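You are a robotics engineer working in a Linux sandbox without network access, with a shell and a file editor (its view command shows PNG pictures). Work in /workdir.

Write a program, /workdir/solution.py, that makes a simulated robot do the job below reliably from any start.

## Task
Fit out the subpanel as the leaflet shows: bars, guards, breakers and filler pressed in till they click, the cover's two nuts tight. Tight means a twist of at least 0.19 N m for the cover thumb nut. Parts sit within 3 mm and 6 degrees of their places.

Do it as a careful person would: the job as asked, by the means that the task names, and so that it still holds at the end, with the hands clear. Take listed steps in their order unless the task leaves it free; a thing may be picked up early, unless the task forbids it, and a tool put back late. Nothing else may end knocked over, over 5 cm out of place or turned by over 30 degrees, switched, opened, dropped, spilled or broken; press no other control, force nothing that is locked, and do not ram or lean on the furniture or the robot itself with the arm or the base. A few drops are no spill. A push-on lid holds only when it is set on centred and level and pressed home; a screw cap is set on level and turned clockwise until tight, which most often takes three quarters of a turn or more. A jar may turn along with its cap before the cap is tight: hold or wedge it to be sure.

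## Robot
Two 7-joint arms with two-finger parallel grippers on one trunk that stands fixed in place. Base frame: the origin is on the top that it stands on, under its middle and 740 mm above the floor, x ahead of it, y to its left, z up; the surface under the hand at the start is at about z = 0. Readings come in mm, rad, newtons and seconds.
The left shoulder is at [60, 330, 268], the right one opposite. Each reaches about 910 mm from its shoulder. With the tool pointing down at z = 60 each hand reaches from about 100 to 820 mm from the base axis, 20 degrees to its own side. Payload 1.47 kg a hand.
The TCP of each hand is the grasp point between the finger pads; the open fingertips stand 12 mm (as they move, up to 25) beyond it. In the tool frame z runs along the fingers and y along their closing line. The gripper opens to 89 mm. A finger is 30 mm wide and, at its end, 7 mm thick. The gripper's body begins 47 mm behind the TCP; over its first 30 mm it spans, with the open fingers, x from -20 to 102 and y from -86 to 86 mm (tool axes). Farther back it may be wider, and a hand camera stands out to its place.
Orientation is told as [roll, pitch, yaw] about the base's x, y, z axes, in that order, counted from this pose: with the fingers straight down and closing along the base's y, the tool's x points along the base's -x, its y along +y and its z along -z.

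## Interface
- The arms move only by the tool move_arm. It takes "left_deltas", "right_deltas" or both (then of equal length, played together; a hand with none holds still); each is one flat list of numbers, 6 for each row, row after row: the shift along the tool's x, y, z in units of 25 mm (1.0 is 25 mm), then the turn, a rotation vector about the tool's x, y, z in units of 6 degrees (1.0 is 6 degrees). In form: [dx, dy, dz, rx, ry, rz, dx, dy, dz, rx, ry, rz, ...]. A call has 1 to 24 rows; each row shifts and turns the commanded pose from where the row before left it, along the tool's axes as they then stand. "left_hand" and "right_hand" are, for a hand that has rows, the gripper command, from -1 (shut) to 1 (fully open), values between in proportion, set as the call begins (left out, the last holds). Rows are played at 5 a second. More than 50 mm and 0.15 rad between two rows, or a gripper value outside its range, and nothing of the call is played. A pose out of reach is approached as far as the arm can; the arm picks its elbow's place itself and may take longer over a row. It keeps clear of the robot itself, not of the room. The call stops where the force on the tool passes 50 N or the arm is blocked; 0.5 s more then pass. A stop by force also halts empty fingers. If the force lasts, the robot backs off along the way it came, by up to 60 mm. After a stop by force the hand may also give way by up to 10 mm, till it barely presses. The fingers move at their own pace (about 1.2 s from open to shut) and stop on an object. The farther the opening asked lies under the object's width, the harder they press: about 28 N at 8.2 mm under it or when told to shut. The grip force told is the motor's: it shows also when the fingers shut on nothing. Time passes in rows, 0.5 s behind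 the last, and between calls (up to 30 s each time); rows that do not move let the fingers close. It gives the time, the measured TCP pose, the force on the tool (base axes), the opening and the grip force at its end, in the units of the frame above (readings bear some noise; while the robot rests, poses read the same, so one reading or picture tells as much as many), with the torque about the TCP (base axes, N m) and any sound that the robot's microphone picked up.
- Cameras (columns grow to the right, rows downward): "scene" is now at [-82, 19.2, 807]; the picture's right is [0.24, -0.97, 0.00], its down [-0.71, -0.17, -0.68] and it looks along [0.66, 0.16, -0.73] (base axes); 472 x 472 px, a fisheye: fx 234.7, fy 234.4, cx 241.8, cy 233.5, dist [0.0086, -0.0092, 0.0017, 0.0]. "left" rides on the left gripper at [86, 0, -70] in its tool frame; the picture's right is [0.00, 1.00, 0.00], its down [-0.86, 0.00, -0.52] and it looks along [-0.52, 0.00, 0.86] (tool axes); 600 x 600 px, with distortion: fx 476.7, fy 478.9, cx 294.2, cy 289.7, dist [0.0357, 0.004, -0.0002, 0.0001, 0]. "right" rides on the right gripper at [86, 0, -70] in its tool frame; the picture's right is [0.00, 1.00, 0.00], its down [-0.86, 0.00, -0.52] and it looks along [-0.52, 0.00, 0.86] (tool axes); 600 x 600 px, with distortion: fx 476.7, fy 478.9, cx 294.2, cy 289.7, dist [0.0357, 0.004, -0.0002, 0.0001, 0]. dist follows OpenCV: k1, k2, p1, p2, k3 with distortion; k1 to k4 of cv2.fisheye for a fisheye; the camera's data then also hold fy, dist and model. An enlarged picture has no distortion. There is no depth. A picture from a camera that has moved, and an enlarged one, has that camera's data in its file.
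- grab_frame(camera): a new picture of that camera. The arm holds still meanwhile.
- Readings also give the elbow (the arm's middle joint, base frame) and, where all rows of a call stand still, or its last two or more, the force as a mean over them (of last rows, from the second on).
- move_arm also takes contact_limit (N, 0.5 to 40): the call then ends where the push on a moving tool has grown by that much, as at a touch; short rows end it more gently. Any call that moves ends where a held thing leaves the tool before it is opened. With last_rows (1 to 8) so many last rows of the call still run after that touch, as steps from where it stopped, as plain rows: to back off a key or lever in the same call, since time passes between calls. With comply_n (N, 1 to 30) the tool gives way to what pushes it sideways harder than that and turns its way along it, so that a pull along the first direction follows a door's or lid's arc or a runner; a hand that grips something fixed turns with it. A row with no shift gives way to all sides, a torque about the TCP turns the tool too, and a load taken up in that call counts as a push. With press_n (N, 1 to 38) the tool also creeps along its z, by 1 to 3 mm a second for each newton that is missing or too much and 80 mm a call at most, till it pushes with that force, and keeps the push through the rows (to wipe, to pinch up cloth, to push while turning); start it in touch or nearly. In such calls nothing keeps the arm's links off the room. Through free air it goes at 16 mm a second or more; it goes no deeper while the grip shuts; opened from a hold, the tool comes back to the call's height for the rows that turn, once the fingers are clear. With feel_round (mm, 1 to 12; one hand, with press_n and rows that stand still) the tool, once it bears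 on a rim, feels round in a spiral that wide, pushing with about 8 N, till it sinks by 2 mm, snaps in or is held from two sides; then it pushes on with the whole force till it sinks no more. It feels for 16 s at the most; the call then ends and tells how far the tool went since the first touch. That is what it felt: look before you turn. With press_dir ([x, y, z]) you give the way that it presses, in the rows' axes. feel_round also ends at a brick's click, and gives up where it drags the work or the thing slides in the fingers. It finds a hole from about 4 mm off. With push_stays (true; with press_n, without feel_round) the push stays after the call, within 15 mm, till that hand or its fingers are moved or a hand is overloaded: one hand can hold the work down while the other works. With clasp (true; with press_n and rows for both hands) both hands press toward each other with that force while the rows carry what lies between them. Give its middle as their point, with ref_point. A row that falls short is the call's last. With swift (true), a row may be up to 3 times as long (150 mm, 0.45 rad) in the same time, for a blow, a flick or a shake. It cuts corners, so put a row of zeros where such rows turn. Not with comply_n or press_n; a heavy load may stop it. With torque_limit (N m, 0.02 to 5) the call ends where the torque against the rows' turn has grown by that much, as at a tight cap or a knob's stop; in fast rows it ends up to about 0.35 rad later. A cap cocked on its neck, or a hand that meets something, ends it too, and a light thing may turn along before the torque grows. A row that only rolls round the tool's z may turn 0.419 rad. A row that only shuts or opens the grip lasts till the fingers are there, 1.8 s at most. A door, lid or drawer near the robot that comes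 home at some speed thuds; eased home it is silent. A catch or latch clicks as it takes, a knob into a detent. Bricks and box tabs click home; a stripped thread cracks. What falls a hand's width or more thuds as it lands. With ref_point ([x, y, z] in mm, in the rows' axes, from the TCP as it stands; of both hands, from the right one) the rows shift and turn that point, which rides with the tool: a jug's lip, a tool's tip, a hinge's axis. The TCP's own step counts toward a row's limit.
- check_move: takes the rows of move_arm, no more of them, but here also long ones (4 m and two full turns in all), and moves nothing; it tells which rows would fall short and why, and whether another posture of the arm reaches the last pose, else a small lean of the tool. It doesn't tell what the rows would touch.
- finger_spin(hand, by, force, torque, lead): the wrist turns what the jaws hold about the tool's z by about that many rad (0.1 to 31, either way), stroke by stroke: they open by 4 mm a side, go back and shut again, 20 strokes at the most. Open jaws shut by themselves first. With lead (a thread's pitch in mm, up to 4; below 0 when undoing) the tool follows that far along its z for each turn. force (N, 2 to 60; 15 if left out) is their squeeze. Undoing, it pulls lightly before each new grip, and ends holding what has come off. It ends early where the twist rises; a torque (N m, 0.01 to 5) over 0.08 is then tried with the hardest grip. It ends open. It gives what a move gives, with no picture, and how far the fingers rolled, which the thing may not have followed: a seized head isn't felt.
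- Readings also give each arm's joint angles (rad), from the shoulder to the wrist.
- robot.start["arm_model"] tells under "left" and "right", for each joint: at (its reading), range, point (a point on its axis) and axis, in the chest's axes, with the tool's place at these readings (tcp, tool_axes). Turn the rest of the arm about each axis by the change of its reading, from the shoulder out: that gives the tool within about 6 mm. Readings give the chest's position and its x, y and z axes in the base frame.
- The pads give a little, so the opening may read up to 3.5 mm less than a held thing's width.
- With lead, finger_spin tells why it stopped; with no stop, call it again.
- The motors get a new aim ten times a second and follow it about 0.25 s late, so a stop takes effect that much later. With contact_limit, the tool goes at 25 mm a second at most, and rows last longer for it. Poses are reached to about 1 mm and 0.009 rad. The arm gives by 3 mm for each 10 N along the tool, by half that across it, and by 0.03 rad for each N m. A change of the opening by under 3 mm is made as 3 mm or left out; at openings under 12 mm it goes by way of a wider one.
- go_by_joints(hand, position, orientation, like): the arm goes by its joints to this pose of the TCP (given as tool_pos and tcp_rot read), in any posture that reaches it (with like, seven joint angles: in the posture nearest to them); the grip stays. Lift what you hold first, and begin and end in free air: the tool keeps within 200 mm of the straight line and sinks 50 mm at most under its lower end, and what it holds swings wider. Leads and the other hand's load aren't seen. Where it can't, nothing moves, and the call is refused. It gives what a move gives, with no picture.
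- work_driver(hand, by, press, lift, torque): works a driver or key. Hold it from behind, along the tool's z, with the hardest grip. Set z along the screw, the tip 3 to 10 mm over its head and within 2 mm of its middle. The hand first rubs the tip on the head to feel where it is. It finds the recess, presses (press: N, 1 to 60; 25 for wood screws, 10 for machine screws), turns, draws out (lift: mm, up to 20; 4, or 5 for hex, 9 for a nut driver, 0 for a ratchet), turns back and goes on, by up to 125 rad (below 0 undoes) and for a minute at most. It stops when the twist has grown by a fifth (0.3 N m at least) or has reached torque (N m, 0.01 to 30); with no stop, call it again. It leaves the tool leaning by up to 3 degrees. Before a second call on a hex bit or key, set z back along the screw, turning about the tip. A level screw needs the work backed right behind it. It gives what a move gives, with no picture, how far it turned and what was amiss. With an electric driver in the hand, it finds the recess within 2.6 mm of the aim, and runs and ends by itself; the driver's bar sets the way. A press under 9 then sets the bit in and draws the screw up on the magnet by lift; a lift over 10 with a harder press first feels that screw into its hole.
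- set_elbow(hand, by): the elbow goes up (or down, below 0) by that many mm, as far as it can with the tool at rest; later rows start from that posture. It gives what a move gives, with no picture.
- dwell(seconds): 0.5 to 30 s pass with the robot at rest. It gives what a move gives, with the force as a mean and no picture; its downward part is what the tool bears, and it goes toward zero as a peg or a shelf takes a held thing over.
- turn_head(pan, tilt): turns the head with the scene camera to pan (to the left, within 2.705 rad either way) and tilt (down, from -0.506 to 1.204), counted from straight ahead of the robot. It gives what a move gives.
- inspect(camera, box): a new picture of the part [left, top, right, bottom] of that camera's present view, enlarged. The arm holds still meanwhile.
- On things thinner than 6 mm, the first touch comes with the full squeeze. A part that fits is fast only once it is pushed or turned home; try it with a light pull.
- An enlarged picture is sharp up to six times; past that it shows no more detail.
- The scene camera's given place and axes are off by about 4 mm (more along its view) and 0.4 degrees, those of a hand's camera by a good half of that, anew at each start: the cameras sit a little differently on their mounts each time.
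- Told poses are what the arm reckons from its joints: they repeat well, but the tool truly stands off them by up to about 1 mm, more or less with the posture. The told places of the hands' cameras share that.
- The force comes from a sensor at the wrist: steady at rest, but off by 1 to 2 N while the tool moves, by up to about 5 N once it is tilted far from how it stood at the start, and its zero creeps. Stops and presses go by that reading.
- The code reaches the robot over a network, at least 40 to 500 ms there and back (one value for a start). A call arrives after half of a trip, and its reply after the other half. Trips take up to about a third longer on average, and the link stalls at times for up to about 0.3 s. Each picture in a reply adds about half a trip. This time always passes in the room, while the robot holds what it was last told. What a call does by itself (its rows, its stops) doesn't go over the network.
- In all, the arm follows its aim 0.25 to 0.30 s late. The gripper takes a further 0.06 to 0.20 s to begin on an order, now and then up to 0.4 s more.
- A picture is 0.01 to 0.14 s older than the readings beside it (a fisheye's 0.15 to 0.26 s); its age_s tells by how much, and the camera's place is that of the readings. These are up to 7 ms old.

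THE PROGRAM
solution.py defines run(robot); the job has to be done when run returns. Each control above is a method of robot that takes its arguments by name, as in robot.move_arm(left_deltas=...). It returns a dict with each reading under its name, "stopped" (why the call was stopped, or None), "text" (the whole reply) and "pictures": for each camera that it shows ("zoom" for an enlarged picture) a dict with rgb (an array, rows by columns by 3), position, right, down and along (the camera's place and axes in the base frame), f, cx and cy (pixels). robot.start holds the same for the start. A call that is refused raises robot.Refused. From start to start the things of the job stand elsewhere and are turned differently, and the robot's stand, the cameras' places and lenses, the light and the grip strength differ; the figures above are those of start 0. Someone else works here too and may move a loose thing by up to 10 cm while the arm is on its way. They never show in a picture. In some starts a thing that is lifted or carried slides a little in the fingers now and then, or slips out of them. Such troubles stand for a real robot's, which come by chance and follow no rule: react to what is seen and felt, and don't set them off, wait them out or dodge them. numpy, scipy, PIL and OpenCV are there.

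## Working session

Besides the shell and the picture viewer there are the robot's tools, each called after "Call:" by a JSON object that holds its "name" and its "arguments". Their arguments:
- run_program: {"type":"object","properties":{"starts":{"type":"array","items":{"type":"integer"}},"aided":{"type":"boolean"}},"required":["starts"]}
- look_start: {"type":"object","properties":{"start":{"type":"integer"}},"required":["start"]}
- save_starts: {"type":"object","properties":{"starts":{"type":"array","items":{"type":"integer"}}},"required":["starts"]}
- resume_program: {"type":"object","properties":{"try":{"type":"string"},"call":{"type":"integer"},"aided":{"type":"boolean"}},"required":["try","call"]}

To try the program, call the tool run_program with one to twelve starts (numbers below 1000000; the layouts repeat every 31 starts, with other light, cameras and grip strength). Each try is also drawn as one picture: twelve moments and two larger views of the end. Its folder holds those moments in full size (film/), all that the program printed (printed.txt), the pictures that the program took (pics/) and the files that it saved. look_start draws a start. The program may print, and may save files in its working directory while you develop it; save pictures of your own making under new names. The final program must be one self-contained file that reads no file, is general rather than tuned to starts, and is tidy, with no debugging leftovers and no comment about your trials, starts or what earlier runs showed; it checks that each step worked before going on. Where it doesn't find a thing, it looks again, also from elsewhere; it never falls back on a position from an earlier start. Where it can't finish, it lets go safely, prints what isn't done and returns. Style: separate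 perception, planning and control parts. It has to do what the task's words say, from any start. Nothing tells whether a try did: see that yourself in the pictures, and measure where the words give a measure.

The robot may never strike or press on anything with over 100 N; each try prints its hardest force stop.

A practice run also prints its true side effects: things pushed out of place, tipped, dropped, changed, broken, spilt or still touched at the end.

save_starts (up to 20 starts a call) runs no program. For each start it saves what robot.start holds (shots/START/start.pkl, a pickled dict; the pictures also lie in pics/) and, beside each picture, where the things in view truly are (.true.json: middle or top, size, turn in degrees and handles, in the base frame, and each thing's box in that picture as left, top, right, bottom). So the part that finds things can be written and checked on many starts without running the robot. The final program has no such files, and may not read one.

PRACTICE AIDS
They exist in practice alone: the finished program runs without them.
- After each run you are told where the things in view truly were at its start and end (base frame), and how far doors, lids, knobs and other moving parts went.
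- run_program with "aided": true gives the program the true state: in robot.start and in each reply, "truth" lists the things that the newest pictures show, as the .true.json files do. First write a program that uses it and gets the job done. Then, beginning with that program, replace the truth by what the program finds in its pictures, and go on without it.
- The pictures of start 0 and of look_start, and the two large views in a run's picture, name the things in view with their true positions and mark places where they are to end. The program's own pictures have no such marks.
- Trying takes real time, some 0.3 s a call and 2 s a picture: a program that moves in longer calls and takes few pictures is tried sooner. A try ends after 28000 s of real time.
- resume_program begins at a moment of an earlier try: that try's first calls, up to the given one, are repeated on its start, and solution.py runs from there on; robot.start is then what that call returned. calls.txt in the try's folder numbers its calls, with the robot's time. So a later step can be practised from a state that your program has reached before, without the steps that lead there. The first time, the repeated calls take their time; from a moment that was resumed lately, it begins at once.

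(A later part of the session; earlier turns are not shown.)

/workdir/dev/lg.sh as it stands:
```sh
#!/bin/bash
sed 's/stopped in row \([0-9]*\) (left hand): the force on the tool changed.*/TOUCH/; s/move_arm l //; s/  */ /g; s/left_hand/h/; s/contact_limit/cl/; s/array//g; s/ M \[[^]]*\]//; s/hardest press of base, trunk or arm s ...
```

Call:
{"name": "run_program", "arguments": {"starts": [83,84,86,89,67,68,69,70,73,74,75,76], "aided": true}}

```text
start 83: the program ran to its end; ended at 2055 s after 918 calls; force stops 0; side effects: none; picture: runs/036_start83/film.png
truly, at the start (base frame, mm): subpanel cover middle [277.0, -417.0, 11.0], turned -168.0 degrees; neutral bar middle [278.0, 188.0, 7.0], turned 59.0 degrees; ground bar middle [481.0, -14.0, 7.0], turned 61.0 degrees; lug guard middle [389.0, 193.0, 10.0], turned -3.0 degrees; lug guard middle [445.0, 194.0, 10.0], turned -108.0 degrees; main breaker middle [413.0, 317.0, 25.0], turned -77.0 degrees; blue-handled breaker middle [301.0, 315.0, 12.0], turned -98.0 degrees; red-handled breaker middle [646.0, 256.0, 12.0], turned -94.0 degrees; red-handled breaker middle [464.0, -149.0, 12.0], turned -117.0 degrees; blue-handled breaker middle [171.0, 175.0, 12.0], turned 40.0 degrees; ground fault breaker middle [388.0, 85.0, 12.0], turned -71.0 degrees; filler plate middle [607.0, 158.0, 9.0], turned -138.0 degrees; subpanel leaflet middle [634.0, -120.0, 133.0], turned -90.0 degrees
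truly, at the end (base frame, mm): subpanel cover middle [330.0, -139.0, 77.0], turned -90.0 degrees; ground bar middle [264.0, -175.0, 44.0], turned -90.0 degrees; lug guard middle [396.0, -170.0, 48.0], turned 0.0 degrees; lug guard middle [396.0, -215.0, 48.0], turned -180.0 degrees; main breaker middle [330.0, -64.0, 55.0], turned -90.0 degrees; blue-handled breaker middle [330.0, -178.0, 55.0], turned -90.0 degrees; red-handled breaker middle [330.0, -153.0, 55.0], turned -89.0 degrees; red-handled breaker middle [330.0, -127.0, 55.0], turned -90.0 degrees; blue-handled breaker middle [330.0, -102.0, 55.0], turned -90.0 degrees; ground fault breaker middle [330.0, -204.0, 55.0], turned -90.0 degrees; filler plate middle [330.0, -228.0, 75.0], turned -90.0 degrees; cover thumb nut middle [386.0, -256.0, 77.0], turned -2.0 degrees; air fill valve middle [238.0, -750.0, 21.0], turned -90.0 degrees; valve dust cap middle [238.0, -680.0, 8.0], turned -90.0 degrees; pipe stopper middle [320.0, -760.0, 26.0], turned -90.0 degrees
ground bar: the part slipped out of the fingers
cover: there is no way to take the part
cover: there is no way to take the part
far nut: the robot refused a move: it found no way there; nothing moved
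far nut: the robot refused a move: it found no way there; nothing moved
near nut: the robot refused a move: it found no way there; nothing moved
near nut: the robot refused a move: it found no way there; nothing moved
filler: the fingers didn't shut on the part
left 0 failed [] calls 918 clock 2054.8 real 7729

start 84: the program ran to its end; ended at 1928 s after 918 calls; force stops 0; side effects: none; picture: runs/036_start84/film.png
truly, at the start (base frame, mm): subpanel cover middle [313.0, -430.0, 11.0], turned 8.0 degrees; neutral bar middle [68.0, 152.0, 7.0], turned -22.0 degrees; ground bar middle [259.0, 79.0, 7.0], turned 85.0 degrees; lug guard middle [392.0, 198.0, 10.0], turned -69.0 degrees; lug guard middle [169.0, 249.0, 10.0], turned -8.0 degrees; main breaker middle [620.0, 205.0, 25.0], turned -14.0 degrees; blue-handled breaker middle [303.0, 360.0, 12.0], turned 122.0 degrees; red-handled breaker middle [401.0, 308.0, 12.0], turned -159.0 degrees; red-handled breaker middle [295.0, 228.0, 12.0], turned 172.0 degrees; blue-handled breaker middle [410.0, 88.0, 12.0], turned -164.0 degrees; ground fault breaker middle [166.0, 13.0, 12.0], turned 146.0 degrees; filler plate middle [505.0, 194.0, 9.0], turned -115.0 degrees; subpanel leaflet middle [620.0, -157.0, 133.0], turned -89.0 degrees
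truly, at the end (base frame, mm): subpanel cover middle [329.0, -140.0, 77.0], turned -90.0 degrees; ground bar middle [264.0, -175.0, 44.0], turned -90.0 degrees; lug guard middle [396.0, -170.0, 48.0], turned -90.0 degrees; main breaker middle [330.0, -64.0, 55.0], turned -90.0 degrees; blue-handled breaker middle [330.0, -178.0, 55.0], turned -90.0 degrees; red-handled breaker middle [330.0, -153.0, 55.0], turned -90.0 degrees; red-handled breaker middle [330.0, -127.0, 55.0], turned -90.0 degrees; blue-handled breaker middle [330.0, -102.0, 55.0], turned -90.0 degrees; ground fault breaker middle [330.0, -204.0, 55.0], turned -90.0 degrees; filler plate middle [329.0, -229.0, 75.0], turned -91.0 degrees; cover thumb nut middle [386.0, -256.0, 77.0], turned 167.0 degrees; air fill valve middle [238.0, -750.0, 21.0], turned -90.0 degrees; valve dust cap middle [238.0, -680.0, 8.0], turned -90.0 degrees; pipe stopper middle [320.0, -760.0, 26.0], turned -90.0 degrees
ground bar: the part slipped out of the fingers
main breaker in bay 1: the part slipped out of the fingers
FORCED DROP blue breaker [ 327.76 -163.72  178.01]
blue breaker in bay 6: the part slipped out of the fingers
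red breaker in bay 4: the part has moved
left 0 failed [] calls 918 clock 1928.4 real 7385

start 86: the program ran to its end; ended at 2079 s after 957 calls; force stops 0; side effects: sp nut1 is still touched; picture: runs/036_start86/film.png
truly, at the start (base frame, mm): subpanel cover middle [335.0, -260.0, 11.0], turned -25.0 degrees; neutral bar middle [328.0, 478.0, 7.0], turned 124.0 degrees; ground bar middle [183.0, 31.0, 7.0], turned 25.0 degrees; lug guard middle [432.0, 232.0, 10.0], turned -104.0 degrees; main breaker middle [505.0, 363.0, 25.0], turned -50.0 degrees; blue-handled breaker middle [257.0, 269.0, 12.0], turned 36.0 degrees; red-handled breaker middle [394.0, 362.0, 12.0], turned -56.0 degrees; red-handled breaker middle [479.0, 158.0, 12.0], turned -81.0 degrees; blue-handled breaker middle [348.0, 255.0, 12.0], turned 178.0 degrees; ground fault breaker middle [459.0, 485.0, 12.0], turned 119.0 degrees; filler plate middle [114.0, 234.0, 9.0], turned 178.0 degrees; cover thumb nut middle [484.0, 256.0, 7.0], turned -134.0 degrees; subpanel leaflet middle [634.0, 80.0, 133.0], turned -90.0 degrees
truly, at the end (base frame, mm): subpanel cover middle [331.0, 59.0, 77.0], turned -90.0 degrees; neutral bar middle [396.0, 120.0, 44.0], turned 90.0 degrees; lug guard middle [396.0, 30.0, 48.0], turned -180.0 degrees; main breaker middle [330.0, 136.0, 55.0], turned -90.0 degrees; blue-handled breaker middle [330.0, 22.0, 55.0], turned -90.0 degrees; red-handled breaker middle [330.0, 73.0, 55.0], turned -90.0 degrees; red-handled breaker middle [330.0, 47.0, 55.0], turned -90.0 degrees; blue-handled breaker middle [330.0, 98.0, 55.0], turned -90.0 degrees; ground fault breaker middle [330.0, -4.0, 55.0], turned -90.0 degrees; filler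 plate middle [114.0, 234.0, 9.0], turned 178.0 degrees; cover thumb nut middle [386.0, -56.0, 77.0], turned -155.0 degrees; cover thumb nut middle [60.0, 832.0, 358.0], turned 75.0 degrees; water manifold middle [277.0, -790.0, 42.0], turned -90.0 degrees
FORCED DROP blue breaker [341.57  81.36 176.9 ]
blue breaker in bay 3: the part slipped out of the fingers
red breaker in bay 4: the part slipped out of the fingers
red breaker in bay 4: the part slipped out of the fingers
red breaker in bay 4: the part slipped out of the fingers
near nut: the fingers didn't shut on the part
TIME UP
Not done: near nut
Not done: filler
left 2 failed [] calls 959 clock 2079.1 real 8027

start 89: the program ran to its end; ended at 2202 s after 957 calls; force stops 1, the hardest at 76 N; side effects: sp nut0 is still touched; picture: runs/036_start89/film.png
truly, at the start (base frame, mm): subpanel cover middle [250.0, -85.0, 11.0], turned -18.0 degrees; neutral bar middle [280.0, 593.0, 8.0], turned -97.0 degrees; ground bar middle [161.0, 542.0, 7.0], turned -28.0 degrees; lug guard middle [343.0, 551.0, 10.0], turned 11.0 degrees; main breaker middle [547.0, 503.0, 25.0], turned 36.0 degrees; blue-handled breaker middle [512.0, 617.0, 12.0], turned 171.0 degrees; red-handled breaker middle [342.0, 758.0, 12.0], turned -59.0 degrees; red-handled breaker middle [219.0, 446.0, 12.0], turned 71.0 degrees; blue-handled breaker middle [513.0, 723.0, 12.0], turned 71.0 degrees; ground fault breaker middle [130.0, 229.0, 12.0], turned -51.0 degrees; filler plate middle [81.0, 600.0, 9.0], turned -23.0 degrees; cover thumb nut middle [226.0, 720.0, 7.0], turned -29.0 degrees; subpanel leaflet middle [611.0, 185.0, 133.0], turned -88.0 degrees; blue pex pipe middle [380.0, -260.0,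 53.0], turned -90.0 degrees; red pex pipe middle [380.0, -310.0, 53.0], turned -90.0 degrees
truly, at the end (base frame, mm): subpanel cover middle [331.0, 259.0, 77.0], turned -90.0 degrees; neutral bar middle [396.0, 320.0, 44.0], turned -90.0 degrees; ground bar middle [264.0, 225.0, 44.0], turned -90.0 degrees; lug guard middle [396.0, 185.0, 48.0], turned -89.0 degrees; main breaker middle [330.0, 336.0, 55.0], turned -90.0 degrees; blue-handled breaker middle [330.0, 298.0, 55.0], turned -90.0 degrees; red-handled breaker middle [330.0, 247.0, 55.0], turned -90.0 degrees; red-handled breaker middle [330.0, 273.0, 55.0], turned -90.0 degrees; blue-handled breaker middle [330.0, 222.0, 55.0], turned -90.0 degrees; ground fault breaker middle [330.0, 196.0, 55.0], turned -90.0 degrees; filler plate middle [81.0, 600.0, 9.0], turned -23.0 degrees; cover thumb nut middle [260.0, 376.0, 79.0], turned -87.0 degrees; subpanel leaflet middle [611.0, 185.0, 133.0], turned -88.0 degrees
ground bar: the part has moved
main breaker in bay 1: the part slipped out of the fingers
blue breaker in bay 3: the part slipped out of the fingers
blue breaker in bay 6: the part slipped out of the fingers
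far nut: the part slipped out of the fingers
far nut: the part slipped out of the fingers
near nut: the part doesn't go home
TIME UP
The left arm stays where it is: stopped (left hand): the force on the tool passed its limit at 76 N (the readings are from after the stop); the commanded pose is now the measured one
Not done: near nut
Not done: filler
left 2 failed [] calls 958 clock 2202.3 real 8185

start 67: the program ran to its end; ended at 1954 s after 904 calls; force stops 0; side effects: none; picture: runs/036_start67/film.png
truly, at the start (base frame, mm): subpanel cover middle [303.0, -96.0, 11.0], turned -177.0 degrees; neutral bar middle [575.0, 579.0, 7.0], turned 170.0 degrees; ground bar middle [148.0, 345.0, 7.0], turned -88.0 degrees; lug guard middle [200.0, 350.0, 10.0], turned -152.0 degrees; lug guard middle [405.0, 627.0, 10.0], turned 125.0 degrees; main breaker middle [158.0, 658.0, 25.0], turned 59.0 degrees; blue-handled breaker middle [459.0, 340.0, 12.0], turned 153.0 degrees; red-handled breaker middle [97.0, 448.0, 12.0], turned -9.0 degrees; red-handled breaker middle [416.0, 488.0, 12.0], turned 15.0 degrees; blue-handled breaker middle [537.0, 689.0, 12.0], turned -94.0 degrees; ground fault breaker middle [277.0, 480.0, 12.0], turned 13.0 degrees; filler plate middle [42.0, 664.0, 9.0], turned 158.0 degrees; cover thumb nut middle [501.0, 258.0, 7.0], turned -36.0 degrees; cover thumb nut middle [375.0, 723.0, 7.0], turned 118.0 degrees; blue pex pipe middle [380.0, -260.0, 53.0], turned -90.0 degrees; subpanel leaflet middle [634.0, 280.0, 133.0], turned -90.0 degrees
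truly, at the end (base frame, mm): subpanel cover middle [330.0, 260.0, 77.0], turned -90.0 degrees; neutral bar middle [396.0, 320.0, 44.0], turned 90.0 degrees; ground bar middle [148.0, 345.0, 7.0], turned -88.0 degrees; lug guard middle [396.0, 230.0, 48.0], turned 90.0 degrees; main breaker middle [330.0, 336.0, 55.0], turned -90.0 degrees; blue-handled breaker middle [330.0, 298.0, 55.0], turned -90.0 degrees; red-handled breaker middle [330.0, 247.0, 55.0], turned -89.0 degrees; red-handled breaker middle [330.0, 273.0, 55.0], turned -90.0 degrees; blue-handled breaker middle [330.0, 222.0, 55.0], turned -90.0 degrees; ground fault breaker middle [330.0, 196.0, 55.0], turned -90.0 degrees; filler plate middle [331.0, 171.0, 75.0], turned 90.0 degrees; cover thumb nut middle [386.0, 144.0, 77.0], turned -134.0 degrees; cover thumb nut middle [260.0, 376.0, 77.0], turned -99.0 degrees
ground bar: the robot refused a move: it found no way there; nothing moved
ground bar: there is no way to take the part
ground bar: there is no way to take the part
ground bar: there is no way to take the part
ground bar: the robot refused a move: it found no way there; nothing moved
ground bar: there is no way to take the part
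ground bar: there is no way to take the part
ground bar: there is no way to take the part
ground bar: there is no way to take the part
ground bar: there is no way to take the part
ground bar: there is no way to take the part
ground bar: there is no way to take the part
ground bar: there is no way to take the part
ground bar: there is no way to take the part
FAILED ground bar Setback('giving up on the ground bar')
right guard: the robot refused a move: it found no way there; nothing moved
right guard: there is no way to take the part
right guard: the robot refused a move: it found no way there; nothing moved
right guard: there is no way to take the part
near nut: the part doesn't go home
left 0 failed ['ground bar'] calls 904 clock 1954.2 real 7504

start 68: the program ran to its end; ended at 1791 s after 867 calls; force stops 0; side effects: none; picture: runs/036_start68/film.png
truly, at the start (base frame, mm): subpanel cover middle [299.0, 71.0, 11.0], turned -176.0 degrees; neutral bar middle [173.0, 638.0, 7.0], turned 48.0 degrees; ground bar middle [409.0, 814.0, 7.0], turned 146.0 degrees; lug guard middle [-1.0, 643.0, 10.0], turned 2.0 degrees; lug guard middle [28.0, 701.0, 10.0], turned 180.0 degrees; main breaker middle [384.0, 714.0, 25.0], turned -70.0 degrees; blue-handled breaker middle [295.0, 598.0, 14.0], turned 66.0 degrees; red-handled breaker middle [121.0, 478.0, 12.0], turned -37.0 degrees; red-handled breaker middle [421.0, 486.0, 12.0], turned -154.0 degrees; blue-handled breaker middle [396.0, 600.0, 12.0], turned 174.0 degrees; ground fault breaker middle [561.0, 828.0, 12.0], turned 12.0 degrees; filler plate middle [53.0, 802.0, 9.0], turned -153.0 degrees; cover thumb nut middle [216.0, 762.0, 7.0], turned 124.0 degrees; cover thumb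 nut middle [256.0, 711.0, 7.0], turned 168.0 degrees; blue pex pipe middle [330.0, -110.0, 53.0], turned -90.0 degrees; red pex pipe middle [330.0, -160.0, 53.0], turned -90.0 degrees
truly, at the end (base frame, mm): subpanel cover middle [281.0, 410.0, 77.0], turned -90.0 degrees; neutral bar middle [346.0, 470.0, 44.0], turned 90.0 degrees; ground bar middle [214.0, 375.0, 44.0], turned -90.0 degrees; lug guard middle [346.0, 380.0, 48.0], turned -90.0 degrees; lug guard middle [346.0, 335.0, 48.0], turned -180.0 degrees; main breaker middle [280.0, 486.0, 55.0], turned -90.0 degrees; blue-handled breaker middle [280.0, 448.0, 55.0], turned -90.0 degrees; red-handled breaker middle [280.0, 423.0, 55.0], turned -90.0 degrees; red-handled breaker middle [280.0, 397.0, 55.0], turned -89.0 degrees; blue-handled breaker middle [280.0, 372.0, 55.0], turned -90.0 degrees; ground fault breaker middle [280.0, 346.0, 55.0], turned -90.0 degrees; filler plate middle [281.0, 321.0, 75.0], turned 90.0 degrees; cover thumb nut middle [210.0, 526.0, 77.0], turned 2.0 degrees; cover thumb nut middle [336.0, 294.0, 77.0], turned 70.0 degrees
FORCED DROP neutral bar [323.17 414.5  114.37]
neutral bar: the part slipped out of the fingers
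neutral bar: the part slipped out of the fingers
red breaker in bay 5: the part slipped out of the fingers
ground fault breaker in bay 7: the part slipped out of the fingers
left 0 failed [] calls 867 clock 1790.7 real 7009

start 69: the program ran to its end; ended at 2219 s after 902 calls; force stops 0; side effects: none; picture: runs/036_start69/film.png
truly, at the start (base frame, mm): subpanel cover middle [334.0, -336.0, 11.0], turned -172.0 degrees; neutral bar middle [331.0, 458.0, 7.0], turned 168.0 degrees; ground bar middle [362.0, 125.0, 7.0], turned -36.0 degrees; lug guard middle [206.0, -37.0, 10.0], turned -38.0 degrees; lug guard middle [277.0, 158.0, 10.0], turned 2.0 degrees; main breaker middle [542.0, 347.0, 25.0], turned -101.0 degrees; blue-handled breaker middle [420.0, 326.0, 12.0], turned 114.0 degrees; red-handled breaker middle [382.0, 216.0, 12.0], turned 7.0 degrees; red-handled breaker middle [115.0, 198.0, 12.0], turned 54.0 degrees; blue-handled breaker middle [496.0, 219.0, 12.0], turned -22.0 degrees; ground fault breaker middle [493.0, 83.0, 12.0], turned 58.0 degrees; filler plate middle [294.0, 257.0, 9.0], turned -32.0 degrees; subpanel leaflet middle [634.0, -20.0, 133.0], turned -90.0 degrees
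truly, at the end (base frame, mm): subpanel cover middle [330.0, -40.0, 77.0], turned -90.0 degrees; neutral bar middle [396.0, 20.0, 44.0], turned 90.0 degrees; ground bar middle [264.0, -75.0, 44.0], turned -90.0 degrees; lug guard middle [396.0, -115.0, 48.0], turned 1.0 degrees; main breaker middle [330.0, 36.0, 55.0], turned -90.0 degrees; blue-handled breaker middle [330.0, -2.0, 55.0], turned -90.0 degrees; red-handled breaker middle [330.0, -27.0, 55.0], turned -90.0 degrees; red-handled breaker middle [330.0, -53.0, 55.0], turned -90.0 degrees; blue-handled breaker middle [330.0, -78.0, 55.0], turned -90.0 degrees; ground fault breaker middle [330.0, -104.0, 55.0], turned -90.0 degrees; filler plate middle [294.0, 257.0, 9.0], turned -32.0 degrees; cover thumb nut middle [260.0, 76.0, 77.0], turned -166.0 degrees; cover thumb nut middle [386.0, -156.0, 77.0], turned 122.0 degrees; water manifold middle [277.0, -890.0, 42.0], turned -90.0 degrees; air fill valve middle [238.0, -650.0, 21.0], turned -90.0 degrees
FORCED DROP red breaker [322.07 -19.16 181.08]
red breaker in bay 4: the part slipped out of the fingers
red breaker in bay 5: a pose is out of reach
red breaker in bay 5: a pose is out of reach
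red breaker in bay 5: the part has moved
far nut: the part doesn't go home
TIME UP
Not done: near nut
Not done: filler
left 2 failed [] calls 903 clock 2218.9 real 8053

start 70: the program ran to its end; ended at 1928 s after 881 calls; force stops 0; side effects: none; picture: runs/036_start70/film.png
truly, at the start (base frame, mm): subpanel cover middle [347.0, -243.0, 11.0], turned 166.0 degrees; neutral bar middle [170.0, 283.0, 7.0], turned 39.0 degrees; ground bar middle [480.0, 63.0, 7.0], turned 12.0 degrees; lug guard middle [392.0, 239.0, 10.0], turned 122.0 degrees; lug guard middle [349.0, 462.0, 10.0], turned 142.0 degrees; main breaker middle [480.0, 156.0, 25.0], turned -23.0 degrees; blue-handled breaker middle [365.0, 326.0, 12.0], turned -152.0 degrees; red-handled breaker middle [579.0, 381.0, 12.0], turned 119.0 degrees; blue-handled breaker middle [437.0, 469.0, 12.0], turned 48.0 degrees; ground fault breaker middle [144.0, 179.0, 12.0], turned 164.0 degrees; filler plate middle [460.0, 373.0, 9.0], turned 108.0 degrees; subpanel leaflet middle [634.0, 80.0, 133.0], turned -90.0 degrees
truly, at the end (base frame, mm): subpanel cover middle [331.0, 59.0, 77.0], turned -90.0 degrees; lug guard middle [396.0, 30.0, 48.0], turned -180.0 degrees; lug guard middle [396.0, -15.0, 48.0], turned 90.0 degrees; main breaker middle [330.0, 136.0, 55.0], turned -90.0 degrees; blue-handled breaker middle [330.0, 98.0, 55.0], turned -90.0 degrees; red-handled breaker middle [330.0, 73.0, 55.0], turned -90.0 degrees; red-handled breaker middle [330.0, 47.0, 55.0], turned -90.0 degrees; blue-handled breaker middle [330.0, 22.0, 55.0], turned -90.0 degrees; ground fault breaker middle [330.0, -4.0, 55.0], turned -90.0 degrees; filler plate middle [331.0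, -29.0, 75.0], turned 90.0 degrees; cover thumb nut middle [386.0, -56.0, 77.0], turned 83.0 degrees; water manifold middle [277.0, -790.0, 42.0], turned -90.0 degrees
red breaker in bay 4: the part slipped out of the fingers
red breaker in bay 5: the part slipped out of the fingers
near nut: the part slipped out of the fingers
left 0 failed [] calls 881 clock 1928.4 real 7271

start 73: the program ran to its end; ended at 1433 s after 735 calls; force stops 0; side effects: none; picture: runs/036_start73/film.png
truly, at the start (base frame, mm): subpanel cover middle [217.0, -43.0, 11.0], turned -16.0 degrees; neutral bar middle [108.0, 660.0, 7.0], turned -108.0 degrees; ground bar middle [439.0, 722.0, 7.0], turned 107.0 degrees; lug guard middle [337.0, 447.0, 10.0], turned -123.0 degrees; lug guard middle [388.0, 427.0, 10.0], turned -49.0 degrees; main breaker middle [562.0, 562.0, 25.0], turned -139.0 degrees; blue-handled breaker middle [109.0, 505.0, 12.0], turned -173.0 degrees; red-handled breaker middle [328.0, 643.0, 12.0], turned 174.0 degrees; red-handled breaker middle [455.0, 568.0, 12.0], turned -162.0 degrees; blue-handled breaker middle [262.0, 527.0, 12.0], turned 41.0 degrees; ground fault breaker middle [476.0, 324.0, 12.0], turned 122.0 degrees; filler plate middle [230.0, 634.0, 9.0], turned 110.0 degrees; cover thumb nut middle [285.0, 443.0, 7.0], turned 22.0 degrees; blue pex pipe middle [380.0, -260.0, 53.0], turned -90.0 degrees; subpanel leaflet middle [634.0, 280.0, 133.0], turned -90.0 degrees; red pex pipe middle [380.0, -310.0, 53.0], turned -90.0 degrees
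truly, at the end (base frame, mm): subpanel cover middle [331.0, 259.0, 77.0], turned -90.0 degrees; neutral bar middle [396.0, 320.0, 44.0], turned 90.0 degrees; ground bar middle [264.0, 225.0, 44.0], turned 90.0 degrees; lug guard middle [396.0, 230.0, 48.0], turned 180.0 degrees; lug guard middle [396.0, 185.0, 48.0], turned -90.0 degrees; main breaker middle [330.0, 336.0, 55.0], turned -90.0 degrees; blue-handled breaker middle [330.0, 222.0, 55.0], turned -90.0 degrees; red-handled breaker middle [330.0, 247.0, 55.0], turned -90.0 degrees; red-handled breaker middle [330.0, 273.0, 55.0], turned -90.0 degrees; blue-handled breaker middle [330.0, 298.0, 55.0], turned -90.0 degrees; ground fault breaker middle [330.0, 196.0, 55.0], turned -90.0 degrees; filler plate middle [331.0, 170.0, 75.0], turned 90.0 degrees; cover thumb nut middle [386.0, 144.0, 77.0], turned -80.0 degrees
far nut: the robot refused a move: it found no way there; nothing moved
far nut: a pose is out of reach
near nut: the robot refused a move: it found no way there; nothing moved
near nut: a pose is out of reach
left 0 failed [] calls 735 clock 1432.6 real 5602

start 74: the program ran to its end; ended at 2027 s after 881 calls; force stops 0; side effects: none; picture: runs/036_start74/film.png
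truly, at the start (base frame, mm): subpanel cover middle [341.0, -51.0, 11.0], turned 159.0 degrees; neutral bar middle [410.0, 448.0, 7.0], turned -44.0 degrees; ground bar middle [392.0, 516.0, 7.0], turned 179.0 degrees; lug guard middle [216.0, 461.0, 10.0], turned -51.0 degrees; lug guard middle [275.0, 591.0, 10.0], turned -152.0 degrees; main breaker middle [547.0, 569.0, 25.0], turned 36.0 degrees; blue-handled breaker middle [524.0, 698.0, 12.0], turned -10.0 degrees; red-handled breaker middle [360.0, 709.0, 12.0], turned -16.0 degrees; red-handled breaker middle [111.0, 627.0, 12.0], turned 53.0 degrees; blue-handled breaker middle [399.0, 593.0, 12.0], turned 56.0 degrees; ground fault breaker middle [467.0, 157.0, 12.0], turned 158.0 degrees; filler plate middle [152.0, 439.0, 9.0], turned 150.0 degrees; cover thumb nut middle [475.0, 280.0, 7.0], turned 176.0 degrees; cover thumb nut middle [169.0, 707.0, 7.0], turned -151.0 degrees; subpanel leaflet middle [634.0, 280.0, 133.0], turned -90.0 degrees; blue pex pipe middle [380.0, -260.0, 53.0], turned -90.0 degrees
truly, at the end (base frame, mm): subpanel cover middle [330.0, 260.0, 77.0], turned -90.0 degrees; ground bar middle [264.0, 225.0, 44.0], turned -90.0 degrees; lug guard middle [396.0, 230.0, 48.0], turned -180.0 degrees; lug guard middle [396.0, 185.0, 48.0], turned 180.0 degrees; main breaker middle [330.0, 336.0, 55.0], turned -90.0 degrees; blue-handled breaker middle [330.0, 222.0, 55.0], turned -90.0 degrees; red-handled breaker middle [330.0, 247.0, 55.0], turned -90.0 degrees; red-handled breaker middle [330.0, 273.0, 55.0], turned -90.0 degrees; blue-handled breaker middle [330.0, 298.0, 55.0], turned -90.0 degrees; ground fault breaker middle [330.0, 197.0, 55.0], turned -90.0 degrees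; filler plate middle [331.0, 171.0, 75.0], turned -90.0 degrees; cover thumb nut middle [386.0, 144.0, 77.0], turned -29.0 degrees; cover thumb nut middle [260.0, 376.0, 77.0], turned -26.0 degrees
FORCED DROP neutral bar [357.15 300.13 132.35]
neutral bar: the part slipped out of the fingers
main breaker in bay 1: the part slipped out of the fingers
main breaker in bay 1: the part slipped out of the fingers
near nut: the part doesn't go home
left 0 failed [] calls 881 clock 2027.2 real 7573

start 75: the program ran to its end; ended at 2091 s after 905 calls; force stops 0; side effects: none; picture: runs/036_start75/film.png
truly, at the start (base frame, mm): subpanel cover middle [340.0, -249.0, 11.0], turned 157.0 degrees; neutral bar middle [175.0, 291.0, 7.0], turned 127.0 degrees; ground bar middle [460.0, 544.0, 7.0], turned -68.0 degrees; lug guard middle [449.0, 443.0, 10.0], turned -20.0 degrees; main breaker middle [547.0, 483.0, 25.0], turned -122.0 degrees; blue-handled breaker middle [444.0, 327.0, 12.0], turned -145.0 degrees; red-handled breaker middle [286.0, 501.0, 12.0], turned 180.0 degrees; red-handled breaker middle [54.0, 147.0, 12.0], turned 146.0 degrees; blue-handled breaker middle [463.0, 214.0, 37.0], turned -33.0 degrees; ground fault breaker middle [318.0, 373.0, 12.0], turned -152.0 degrees; cover thumb nut middle [472.0, 40.0, 7.0], turned -65.0 degrees; cover thumb nut middle [296.0, 283.0, 7.0], turned 155.0 degrees; subpanel leaflet middle [634.0, 80.0, 133.0], turned -90.0 degrees
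truly, at the end (base frame, mm): subpanel cover middle [330.0, 59.0, 77.0], turned -90.0 degrees; ground bar middle [264.0, 25.0, 44.0], turned -90.0 degrees; lug guard middle [396.0, 30.0, 48.0], turned -90.0 degrees; main breaker middle [330.0, 136.0, 55.0], turned -90.0 degrees; blue-handled breaker middle [330.0, 22.0, 55.0], turned -90.0 degrees; red-handled breaker middle [330.0, 47.0, 55.0], turned -90.0 degrees; red-handled breaker middle [330.0, 73.0, 55.0], turned -90.0 degrees; blue-handled breaker middle [330.0, 98.0, 55.0], turned -90.0 degrees; ground fault breaker middle [330.0, -4.0, 55.0], turned -90.0 degrees; filler plate middle [330.0, -30.0, 75.0], turned -90.0 degrees; cover thumb nut middle [386.0, -56.0, 77.0], turned 30.0 degrees; cover thumb nut middle [260.0, 176.0, 77.0], turned 50.0 degrees; water manifold middle [278.0, -790.0, 42.0], turned -90.0 degrees
ground bar: the part slipped out of the fingers
neutral bar: the part has moved
FORCED DROP guard [360.27  34.03 118.78]
right guard: the part slipped out of the fingers
ground fault breaker in bay 7: the part slipped out of the fingers
left 0 failed [] calls 905 clock 2090.5 real 7922

start 76: the program ran to its end; ended at 2149 s after 943 calls; force stops 0; side effects: none; picture: runs/036_start76/film.png
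truly, at the start (base frame, mm): subpanel cover middle [333.0, -169.0, 11.0], turned -30.0 degrees; neutral bar middle [203.0, 639.0, 7.0], turned -11.0 degrees; ground bar middle [542.0, 482.0, 7.0], turned 135.0 degrees; main breaker middle [460.0, 631.0, 25.0], turned 179.0 degrees; blue-handled breaker middle [432.0, 332.0, 12.0], turned -75.0 degrees; red-handled breaker middle [288.0, 504.0, 12.0], turned 125.0 degrees; red-handled breaker middle [221.0, 395.0, 12.0], turned -177.0 degrees; blue-handled breaker middle [362.0, 615.0, 12.0], turned -174.0 degrees; ground fault breaker middle [58.0, 611.0, 12.0], turned -64.0 degrees; filler plate middle [318.0, 407.0, 9.0], turned -68.0 degrees; cover thumb nut middle [68.0, 484.0, 7.0], turned 174.0 degrees; subpanel leaflet middle [634.0, 180.0, 133.0], turned -90.0 degrees
truly, at the end (base frame, mm): subpanel cover middle [329.0, 159.0, 77.0], turned -90.0 degrees; neutral bar middle [396.0, 220.0, 44.0], turned 90.0 degrees; ground bar middle [264.0, 125.0, 44.0], turned 90.0 degrees; main breaker middle [330.0, 236.0, 55.0], turned -90.0 degrees; blue-handled breaker middle [330.0, 122.0, 55.0], turned -90.0 degrees; red-handled breaker middle [330.0, 147.0, 55.0], turned -90.0 degrees; red-handled breaker middle [330.0, 173.0, 55.0], turned -90.0 degrees; blue-handled breaker middle [330.0, 198.0, 55.0], turned -90.0 degrees; ground fault breaker middle [330.0, 96.0, 55.0], turned -90.0 degrees; filler plate middle [398.0, -43.0, 10.0], turned -120.0 degrees; cover thumb nut middle [386.0, 44.0, 77.0], turned -143.0 degrees; cover thumb nut middle [260.0, 276.0, 77.0], turned 36.0 degrees; water manifold middle [277.0, -690.0, 42.0], turned -90.0 degrees
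FORCED DROP filler [334.87 107.93 148.8 ]
filler: the part slipped out of the fingers
filler: the part has moved
filler: the part has moved
TIME UP
Not done: filler
left 1 failed [] calls 944 clock 2148.9 real 8018
```

```bash
cd /workdir; for d in runs/036_*; do echo $d $(grep END $d/log.txt | cut -c1-250); done; dev/lg.sh 036_start67 | grep -n "STEP near nut" | head -3; dev/lg.sh 036_start67 | awk '/STEP near nut/{f=1} f' | head -70 | cut -c1-260
```

```text
runs/036_start67 [904 1954s 7504] END {'move_arm': (383, 6.9), 'go_by_joints': (160, 9.5), 'inspect': (140, 3.3), 'check_move': (186, 4.9), 'finger_spin': (6, 182.3)} cpu 663 rss 430
runs/036_start68 [867 1791s 7009] END {'move_arm': (439, 6.1), 'go_by_joints': (159, 9.8), 'inspect': (129, 2.8), 'check_move': (123, 4.9), 'finger_spin': (6, 197.4)} cpu 449 rss 428
runs/036_start69 [903 2219s 8053] END {'move_arm': (463, 7.7), 'go_by_joints': (171, 11.1), 'inspect': (124, 3.6), 'check_move': (136, 4.2), 'finger_spin': (5, 187.8)} cpu 446 rss 437
runs/036_start70 [881 1928s 7271] END {'move_arm': (459, 6.6), 'go_by_joints': (166, 10.0), 'inspect': (123, 2.8), 'check_move': (121, 4.5), 'finger_spin': (5, 211.1)} cpu 436 rss 524
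runs/036_start73 [735 1433s 5602] END {'move_arm': (384, 5.8), 'go_by_joints': (122, 8.6), 'inspect': (93, 2.5), 'check_move': (118, 1.8), 'finger_spin': (6, 251.7)} cpu 208 rss 427
runs/036_start74 [881 2027s 7573] END {'move_arm': (458, 7.2), 'go_by_joints': (153, 10.0), 'inspect': (131, 3.1), 'check_move': (130, 4.3), 'finger_spin': (6, 199.7)} cpu 409 rss 430
runs/036_start75 [905 2090s 7922] END {'move_arm': (441, 7.3), 'go_by_joints': (197, 10.0), 'inspect': (137, 3.1), 'check_move': (116, 4.8), 'finger_spin': (6, 196.1)} cpu 418 rss 459
runs/036_start76 [944 2149s 8018] END {'move_arm': (443, 6.7), 'go_by_joints': (209, 9.4), 'inspect': (150, 2.6), 'check_move': (128, 4.0), 'finger_spin': (6, 246.1)} cpu 584 rss 476
runs/036_start83 [918 2055s 7729] END {'move_arm': (449, 7.4), 'go_by_joints': (175, 10.2), 'inspect': (134, 3.4), 'check_move': (132, 3.2), 'finger_spin': (6, 198.3)} cpu 386 rss 458
runs/036_start84 [918 1928s 7385] END {'move_arm': (457, 6.6), 'go_by_joints': (199, 8.9), 'inspect': (128, 2.5), 'check_move': (118, 4.9), 'finger_spin': (6, 174.2)} cpu 468 rss 533
runs/036_start86 [959 2079s 8027] END {'move_arm': (483, 7.2), 'go_by_joints': (186, 11.3), 'inspect': (147, 3.0), 'check_move': (128, 5.6), 'finger_spin': (3, 190.8)} cpu 534 rss 441
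runs/036_start89 [958 2202s 8185] END {'move_arm': (495, 6.9), 'go_by_joints': (167, 10.6), 'inspect': (157, 2.8), 'check_move': (126, 6.9), 'finger_spin': (5, 174.1)} cpu 629 rss 430
580:[809 1634s 6439] STEP near nut
606:[862 1754s 6856] STEP near nut
[809 1634s 6439] STEP near nut
[811 1634s 6445] MOVE nut left from [373.36 724.3 7. ] r0 final lean 0>0 w 24/38 to [259.13 376.13 70. ]
[813 1638s 6454] {'h': -0.15} p [385.9 144.8 131.2] F [-0.2 0.5 -0.7] w 37.6 
[816 1647s 6478] {'cl': 8} p [373.6 724.3 49.1] F [-0.2 0.6 -0.2] w 37.6 
[817 1647s 6480] pregrasp nut 6 merit 0.76 moved [ 1.29 -0.25 0.14] 1.3
[817 1647s 6480] pregrasp nut 20 merit 0.76 moved [ 1.3 -0.26 0.11] 1.3
[819 1650s 6487] {'cl': 8} p [374.9 723.8 29.5] F [-0.3 0.6 -0.3] w 37.6 
[820 1651s 6492] {'h': -0.73} p [375. 723.7 29.5] F [-0.3 0.5 -0.4] w 23.1 
[820 1651s 6493] CARRY nut low 226 len 749 direct 367 3
[823 1656s 6513] REFUSED go_by_joints it found no way there; nothing moved {'position': ([528.92, 505.81, 235.89]), 'like': ([-1.07, -0.14, 0.46, 2.4 , -1.73, -0.23, 2.49])} [([-0.87, 0.06, 0.11, 2.24, -0.83, 0.29, 2.52])]
[825 1657s 6517] REFUSED go_by_joints it found no way there; nothing moved {'position': ([528.92, 505.81, 235.89]), 'like': ([-1.07, -0.14, 0.46, 2.4 , -1.73, -0.23, 2.49])} [([-0.84, 0.01, 0.12, 2.28, -1.05, 0.16, 2.51])]
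[828 1659s 6528] REFUSED go_by_joints it found no way there; nothing moved {'position': ([259.13, 376.13, 138.91]), 'like': ([-1.19, -0.39, 0.76, 2.6 , -2.79, -0.86, 2.44])} [([-1.09, -0.14, 0.48, 2.41, -1.69, -0.23, 2.46])]
[829 1659s 6529] REFUSED go_by_joints it found no way there; nothing moved {'position': ([430.31, 389.65, 174.77]), 'like': ([-1.14, -0.27, 0.62, 2.5 , -2.24, -0.55, 2.45])} [([-1.09, -0.14, 0.48, 2.41, -1.69, -0.23, 2.46])]
[834 1665s 6550] {'cl': 8} p [259.5 376.2 116.2] F [-0.4 0.5 -0.5] w 23.1 
[835 1665s 6552] in hand nut [ 0.3 -0.01 0.27 0.13 -0.88 0. ] sup 0.78 seen 16 [0.12 0.18 0.29]
[835 1665s 6553] box fit [ 0.3 -0.42 0.67 1.51 -0.15 1.67] sup 0.87 seen 74
[839 1670s 6572] {'cl': 4} p [259. 376.1 105.6] F [-0.2 0.7 0.1] w 22.1 TOUCH
[839 1670s 6572] TOUCH True [0.11 0.41 8.75] False
[840 1671s 6576] {'h': -0.28} p [259. 376.1 105.5] F [-0.5 0.6 -0.3] w 32.3 
[844 1716s 6730] finger_spin l {'by': 31, 'force': 15, 'torque': 0.26, 'lead': 1.0} p [259.8 376.1 104.9] F [-0.1 0.4 -0.1] w 24.1 {'fingers rolled': 5.463, 'strokes': 7} the arm has no room for the strokes
[845 1717s 6733] {'h': -0.24} p [259.8 376.1 104.8] F [-0.1 0.4 -0.1] w 34.0 
[846 1718s 6736] PRINT near nut: the part doesn't go home
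[847 1722s 6748] {'h': 1.0} p [260.2 374.7 126.8] F [-0.5 0.4 -0.2] w 88.4 
[852 1729s 6769] reviewed [259.13 376.13 70. ] [('ground bar', 1, ([146.96, 345.28, 6.5 ]))] [('subpanel cover', [330.0, 260.0, 77.0], 0), ('neutral bar', [396.0, 320.0, 44.0], 0), ('ground bar', [148.0, 345.0, 7.0], 90), ('main breaker', [330.0, 336.0, 55.0],
[862 1754s 6856] RUMMAGE nut merit 1.15 [259.33 376.14 82.96] up [ 0.01 -0.01 1. ] [('cover thumb nut', [260.0, 376.0, 82.0], 0)]
[862 1754s 6856] searched nut 1 [259.13 376.13 70. ]
[862 1754s 6856] STEP near nut
[862 1754s 6857] FINISH nut
[863 1772s 6890] {'h': -0.28} p [265.2 327.9 230. ] F [-0.8 0.5 -0.5] w 31.7 
[865 1779s 6904] {'cl': 8} p [259.4 376.1 138.8] F [-0.4 0.4 -0.5] w 31.7 
[866 1779s 6905] box fit [ 0.64 -0.16 0.65 -0.21 -0.64 0.62] sup 0.66 seen 70
[867 1781s 6910] {'cl': 8} p [260. 376.4 105.5] F [-0.4 0.5 -0.4] w 31.7 
[871 1845s 7116] finger_spin l {'by': 31, 'force': 15, 'torque': 0.26, 'lead': 1.0} p [259.9 376.4 103.9] F [-0.6 0.6 -0.5] w 34.3 {'fingers rolled': 17.453, 'strokes': 7} 
[872 1913s 7337] finger_spin l {'by': 31, 'force': 15, 'torque': 0.26, 'lead': 1.0} p [259.9 375.6 101.1] F [-0.3 0.7 -0.4] w 34.3 {'fingers rolled': 15.062, 'strokes': 7} the twist at the wrist rose to the torque asked for
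[874 1914s 7342] off seat nut 0.2 sup 0.73
[874 1914s 7342] STEP filler
[876 1914s 7344] MOVE filler left from [ 41.09 663.5 9. ] r0 final lean 0>0 w 32/46 to [329.73 171.44 66. ]
[878 1918s 7350] {'h': 0.03} p [259.6 375.5 133.6] F [-0.4 0.6 -0.6] w 45.5 
[882 1924s 7364] {'cl': 8} p [ 45.5 662.3 52. ] F [-0.4 0.4 -0.2] w 45.5 
[883 1924s 7366] pregrasp filler 6 merit 0.63 moved [0.39 0.49 0.9 ] 1.1
[883 1924s 7367] pregrasp filler 20 merit 0.63 moved [0.29 0.54 0.82] 1.1
[885 1926s 7372] {'cl': 8} p [ 45.6 662.5 35.7] F [-0.3 0.7 -0.2] w 45.5 
[886 1928s 7376] {'h': -0.55} p [ 45.6 662.5 35.8] F [-0.3 0.7 0. ] w 32.0 
[886 1928s 7376] CARRY filler low 116 len 699 direct 571 2
[891 1936s 7404] {'cl': 8} p [329.9 167. 132.3] F [-0.5 0.9 -0.4] w 32.0 
[892 1936s 7406] in hand filler [ 0.39 -0.05 0.26 -0. 1.47 -0.01] sup 0.58 seen 39 [0.13 0.2 0.29]
[892 1936s 7407] box fit [ 0.24 -0.38 0.62 1.07 2.2 3.11] sup 0.66 seen 304
[896 1942s 7437] {'cl': 10} p [330.6 166.3 102.7] F [-0.7 1.2 8.4] w 32.0 
[896 1942s 7437] MISS [ 0.58 -0.21 4.28] F [-0.7 1.2 8.4] 
[896 1942s 7437] TOUCH False [ 0.58 -0.21 4.28] False
[897 1943s 7444] {} p [330.7 166.1 102.7] F [0. 0.5 9.8] w 32.0 
[898 1944s 7454] {} p [330.4 166.4 101.4] F [-3.4 2.9 21.5] w 32.0 {'heard': 'snap'} 
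[899 1945s 7462] {} p [330.4 166.5 101.4] F [ 4.1 -2.3 -4.5] w 32.0 
[900 1946s 7470] {'h': -0.15} p [330.4 166.5 101.3] F [-0.5 0.6 -0.3] w 38.0 
[904 1954s 7504] MISS [ 2.1 -0.7 0.1] F [-0.5 0.7 -0.4] 
[904 1954s 7504] END {'move_arm': (383, 6.9), 'go_by_joints': (160, 9.5), 'inspect': (140, 3.3), 'check_move': (186, 4.9), 'finger_spin': (6, 182.3)} cpu 663 rss 430
```

```bash
cd /workdir; grep -h finger_spin runs/036_*/log.txt | grep -v END | sed 's/.*finger_spin l {[^}]*}//; s/M \[[^]]*\]//' | cut -c1-200 | grep -v "rose to\|} *$"; for s in 89 69 74; do echo == $s; dev/lg.sh 036_start$s | grep -B12 "doesn't go home" | cut -c1-230; done; dev/lg.sh 036_start89 | tail -22 | cut -c1-250
```

```text
 p [259.8 376.1 104.9] F [-0.1  0.4 -0.1]  w 24.1 {'fingers rolled': 5.463, 'strokes': 7} the arm has no room for the strokes
 p [ 387.1 -155.8  109.2] F [ 0.6 -0.7  0.4]  w 0.0 {'fingers rolled': 0.017, 'strokes': 1} the grip shut on nothing
[848 1875s 7123]    finger_spin r {'by': 31, 'force': 15, 'torque': 0.26, 'lead': 1.0} p [260.1 176.1 101. ] F [1.  0.7 0.4]  w 34.4 {'fingers rolled': 16.895, 'strokes': 8} the twist at the wrist ros
 p [260.8 376.5 104.3] F [-1.  -1.3 -0.7]  w 24.0 {'fingers rolled': 5.48, 'strokes': 7} the arm has no room for the strokes
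[858 2022s 7671]    finger_spin r {'by': 31, 'force': 15, 'torque': 0.26, 'lead': 1.0} p [259.7 176.3  99. ] F [ 0.5  0.9 -0.4]  w 36.4 {'fingers rolled': 4.503, 'strokes': 5} the twist at the wrist r
[876 1871s 7207]    finger_spin r {'by': 31, 'force': 15, 'torque': 0.26, 'lead': 1.0} p [260.5 -24.4  99.7] F [0.3 0.3 0.1]  w 34.5 {'fingers rolled': 2.129, 'strokes': 3} the twist at the wrist rose
 p [260.1 375.8 104.9] F [ 0.2  0.5 -0.2]  w 24.0 {'fingers rolled': 5.48, 'strokes': 7} the arm has no room for the strokes
== 89
[917 2008s 7564] {'h': -0.73} p [299. 523. 29.5] F [0. 1.1 0.2] w 23.2 
[917 2008s 7565] CARRY nut low 251 len 720 direct 153 3
[920 2013s 7594] REFUSED go_by_joints it found no way there; nothing moved {'position': ([478.63, 449.62, 219.83]), 'like': ([-1.3 , -0.51, 0.76, 2.6 , -1.75, -0.32, 2.48])} [([-1.42, -0.6 , 0.8 , 2.63, -0.69, 0.3 , 2.52])]
[925 2022s 7630] {'cl': 8} p [260.7 375.1 115.4] F [ 0.4 0.9 -0.6] w 23.2 
[926 2022s 7634] in hand nut [ 0.24 0.04 0.25 0.09 -0.62 0. ] sup 0.76 seen 16 [0.12 0.18 0.29]
[926 2022s 7634] box fit [-0.6 0.21 0.74 0.58 -2.97 0.1 ] sup 0.72 seen 76
[928 2025s 7654] {'cl': 4} p [259.6 375.4 108.6] F [ 0.3 0.9 -0.5] w 22.4 TOUCH
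[928 2025s 7654] TOUCH True [ 0.06 -0.16 11.7 ] False
[929 2026s 7661] {'h': -0.28} p [259.7 375.4 108.6] F [ 0.2 0.9 -0.3] w 31.6 
[931 2070s 7812] finger_spin l {'by': 31, 'force': 15, 'torque': 0.26, 'lead': 1.0} p [260.1 375.8 104.9] F [ 0.2 0.5 -0.2] w 24.0 {'fingers rolled': 5.48, 'strokes': 7} the arm has no room for the strokes
[932 2071s 7816] {'h': -0.24} p [260.1 375.8 104.8] F [ 0.1 0.8 -0.3] w 34.0 
[933 2073s 7820] MISS [ 0.8 -2. 0.2] F [ 0.5 0.6 -0.7] 
[933 2073s 7820] PRINT near nut: the part doesn't go home
== 69
[824 1783s 6640] {'cl': 8} p [362.3 378.3 30.3] F [ 0.7 -0.7 0.2] w 38.4 
[825 1784s 6645] {'h': -0.73} p [362. 378.2 30. ] F [ 0.8 -0.8 0.3] w 22.8 
[825 1784s 6646] CARRY nut low 167 len 587 direct 532 2
[830 1794s 6685] {'cl': 8} p [ 386.6 -153.6 115.7] F [ 0.7 -0.6 0. ] w 22.0 
[831 1794s 6688] in hand nut [ 0.08 -0.42 0.05 0.13 -0.86 0. ] sup 0.79 seen 15 [0.12 0.2 0.3 ]
[831 1794s 6689] box fit [-0.58 -0.72 -0.04 3.69 -0.25 1.41] sup 0.59 seen 133
[835 1802s 6718] {'cl': 4} p [ 386.1 -155.5 105.8] F [ 0.1 -2. -1.4] w 22.0 TOUCH
[835 1802s 6718] TOUCH True [-0.15 -0.88 9.88] False
[836 1803s 6724] {'h': -0.28} p [ 386.5 -154.2 106.8] F [ 0.6 -0.5 0. ] w 31.6 
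[838 1869s 6939] finger_spin l {'by': 31, 'force': 15, 'torque': 0.26, 'lead': 1.0} p [ 386.5 -155.1 106.1] F [ 0.7 -0.4 0.3] w 34.4 {'fingers rolled': 21.118, 'strokes': 7} 
[839 1892s 6997] finger_spin l {'by': 31, 'force': 15, 'torque': 0.26, 'lead': 1.0} p [ 387.1 -155.8 109.2] F [ 0.6 -0.7 0.4] w 0.0 {'fingers rolled': 0.017, 'strokes': 1} the grip shut on nothing
[840 1894s 7002] {'h': -0.24} p [ 387.4 -156.4 109.6] F [ 0.5 -0.3 0.6] w 34.0 
[841 1896s 7006] PRINT far nut: the part doesn't go home
== 74
[781 1678s 6378] CARRY nut low 198 len 766 direct 343 3
[784 1684s 6399] REFUSED go_by_joints it found no way there; nothing moved {'position': ([459.06, 538.03, 208.03]), 'like': ([-1.22, -0.26, 0.46, 2.56, -1.73, -0.26, 2.48])} [([-1.15, -0.16, 0.12, 2.52, -0.92, 0.24, 2.56])]
[785 1684s 6401] REFUSED go_by_joints it found no way there; nothing moved {'position': ([448.81, 602.61, 220.31]), 'like': ([-1.2 , -0.24, 0.38, 2.55, -1.53, -0.14, 2.5 ])} [([-1.15, -0.16, 0.12, 2.52, -0.92, 0.24, 2.56])]
[791 1694s 6437] {'cl': 8} p [260.7 376.8 115.4] F [-0.9 -1.1 -1. ] w 23.6 
[792 1694s 6440] in hand nut [0.17 0.43 0.22 0.03 0.06 0.01] sup 0.79 seen 18 [0.12 0.16 0.29]
[792 1694s 6441] box fit [ 0.95 -0.8 0.34 1.45 -0.93 0.88] sup 0.82 seen 81
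[796 1699s 6464] {'cl': 4} p [260.8 376.7 105.8] F [-1.3 -1. -0.5] w 23.2 TOUCH
[796 1699s 6464] TOUCH True [0.01 0.48 9.33] False
[797 1701s 6468] {'h': -0.28} p [260.7 376.7 105.8] F [-1.2 -1. -0.7] w 32.5 
[799 1742s 6614] finger_spin l {'by': 31, 'force': 15, 'torque': 0.26, 'lead': 1.0} p [260.8 376.5 104.3] F [-1. -1.3 -0.7] w 24.0 {'fingers rolled': 5.48, 'strokes': 7} the arm has no room for the strokes
[800 1744s 6619] {'h': -0.24} p [260.8 376.5 104.2] F [-1. -1.3 -0.8] w 34.0 
[801 1745s 6623] MISS [ 0.9 -2.5 -0.4] F [-0.9 -1.1 -1.1] 
[801 1745s 6623] PRINT near nut: the part doesn't go home
[931 2070s 7812] finger_spin l {'by': 31, 'force': 15, 'torque': 0.26, 'lead': 1.0} p [260.1 375.8 104.9] F [ 0.2 0.5 -0.2] w 24.0 {'fingers rolled': 5.48, 'strokes': 7} the arm has no room for the strokes
[932 2071s 7816] {'h': -0.24} p [260.1 375.8 104.8] F [ 0.1 0.8 -0.3] w 34.0 
[933 2073s 7820] MISS [ 0.8 -2. 0.2] F [ 0.5 0.6 -0.7] 
[933 2073s 7820] PRINT near nut: the part doesn't go home
[934 2077s 7830] {'h': 1.0} p [260.9 373.9 126.9] F [ 0.4 0.6 -0.3] w 88.8 
[937 2082s 7844] reviewed [260.63 375.31 70. ] [] [('subpanel cover', [331.0, 259.0, 77.0], 0), ('neutral bar', [396.0, 320.0, 44.0], 0), ('ground bar', [264.0, 225.0, 44.0], 0), ('main breaker', [330.0, 336.0, 55.0], 0), ('blue-handled breaker', [33
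[947 2108s 7920] RUMMAGE nut merit 1.04 [261. 375.31 83.25] up [ 0.05 -0. 1. ] [('cover thumb nut', [260.0, 376.0, 82.0], 0)]
[947 2108s 7920] searched nut 1 [260.63 375.31 70. ]
[947 2108s 7920] STEP near nut
[947 2108s 7921] FINISH nut
[948 2125s 7953] {'h': -0.28} p [267. 284.5 229.7] F [ 0.4 0.9 -0.1] w 32.0 
[950 2131s 7967] {'cl': 8} p [260.5 375.5 139. ] F [ 0.4 0.5 -0.3] w 32.0 
[951 2131s 7969] box fit [ 0.41 -0.34 0.4 0.85 0.67 0.18] sup 0.63 seen 143
[952 2134s 7976] {'cl': 8} p [260.4 374.5 105.1] F [ 0.2 0.9 -0.3] w 32.0 
[956 2200s 8179] finger_spin l {'by': 31, 'force': 15, 'torque': 0.26, 'lead': 1.0} p [260.1 375.9 101.5] F [ 0.5 1. -0.4] w 34.4 {'fingers rolled': 20.595, 'strokes': 7} 
[957 2200s 8179] PRINT TIME UP
[958 2202s 8185] go_by_joints l {} p [257.7 387.7 104.9] F [ 1.5 -1.1 -1.6] w 44.8 stopped : the force on the tool passed its limit at 76 N (the readings are from
[958 2202s 8185] MISS [ 71.68 -273.75 -195.12] F [ 1.5 -1.1 -1.6] clock: 2202.3 | left_tool_pos: [257.7, 387.7, 104.9] | left_tcp_rot: [-0.024, 0.011, 0.05] | left_ft_force: [1.5, -1.1, -1.6] | left_torque: [-0.14, 0.08, -0.01] | left_width: 44.8 | l
[958 2202s 8185] PRINT The left arm stays where it is: stopped : the force on the tool passed its limit at 76 N (the readings are from after the stop)
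[958 2202s 8185] PRINT Not done: near nut
[958 2202s 8185] PRINT Not done: filler
[958 2202s 8185] END {'move_arm': (495, 6.9), 'go_by_joints': (167, 10.6), 'inspect': (157, 2.8), 'check_move': (126, 6.9), 'finger_spin': (5, 174.1)} cpu 629 rss 430
```

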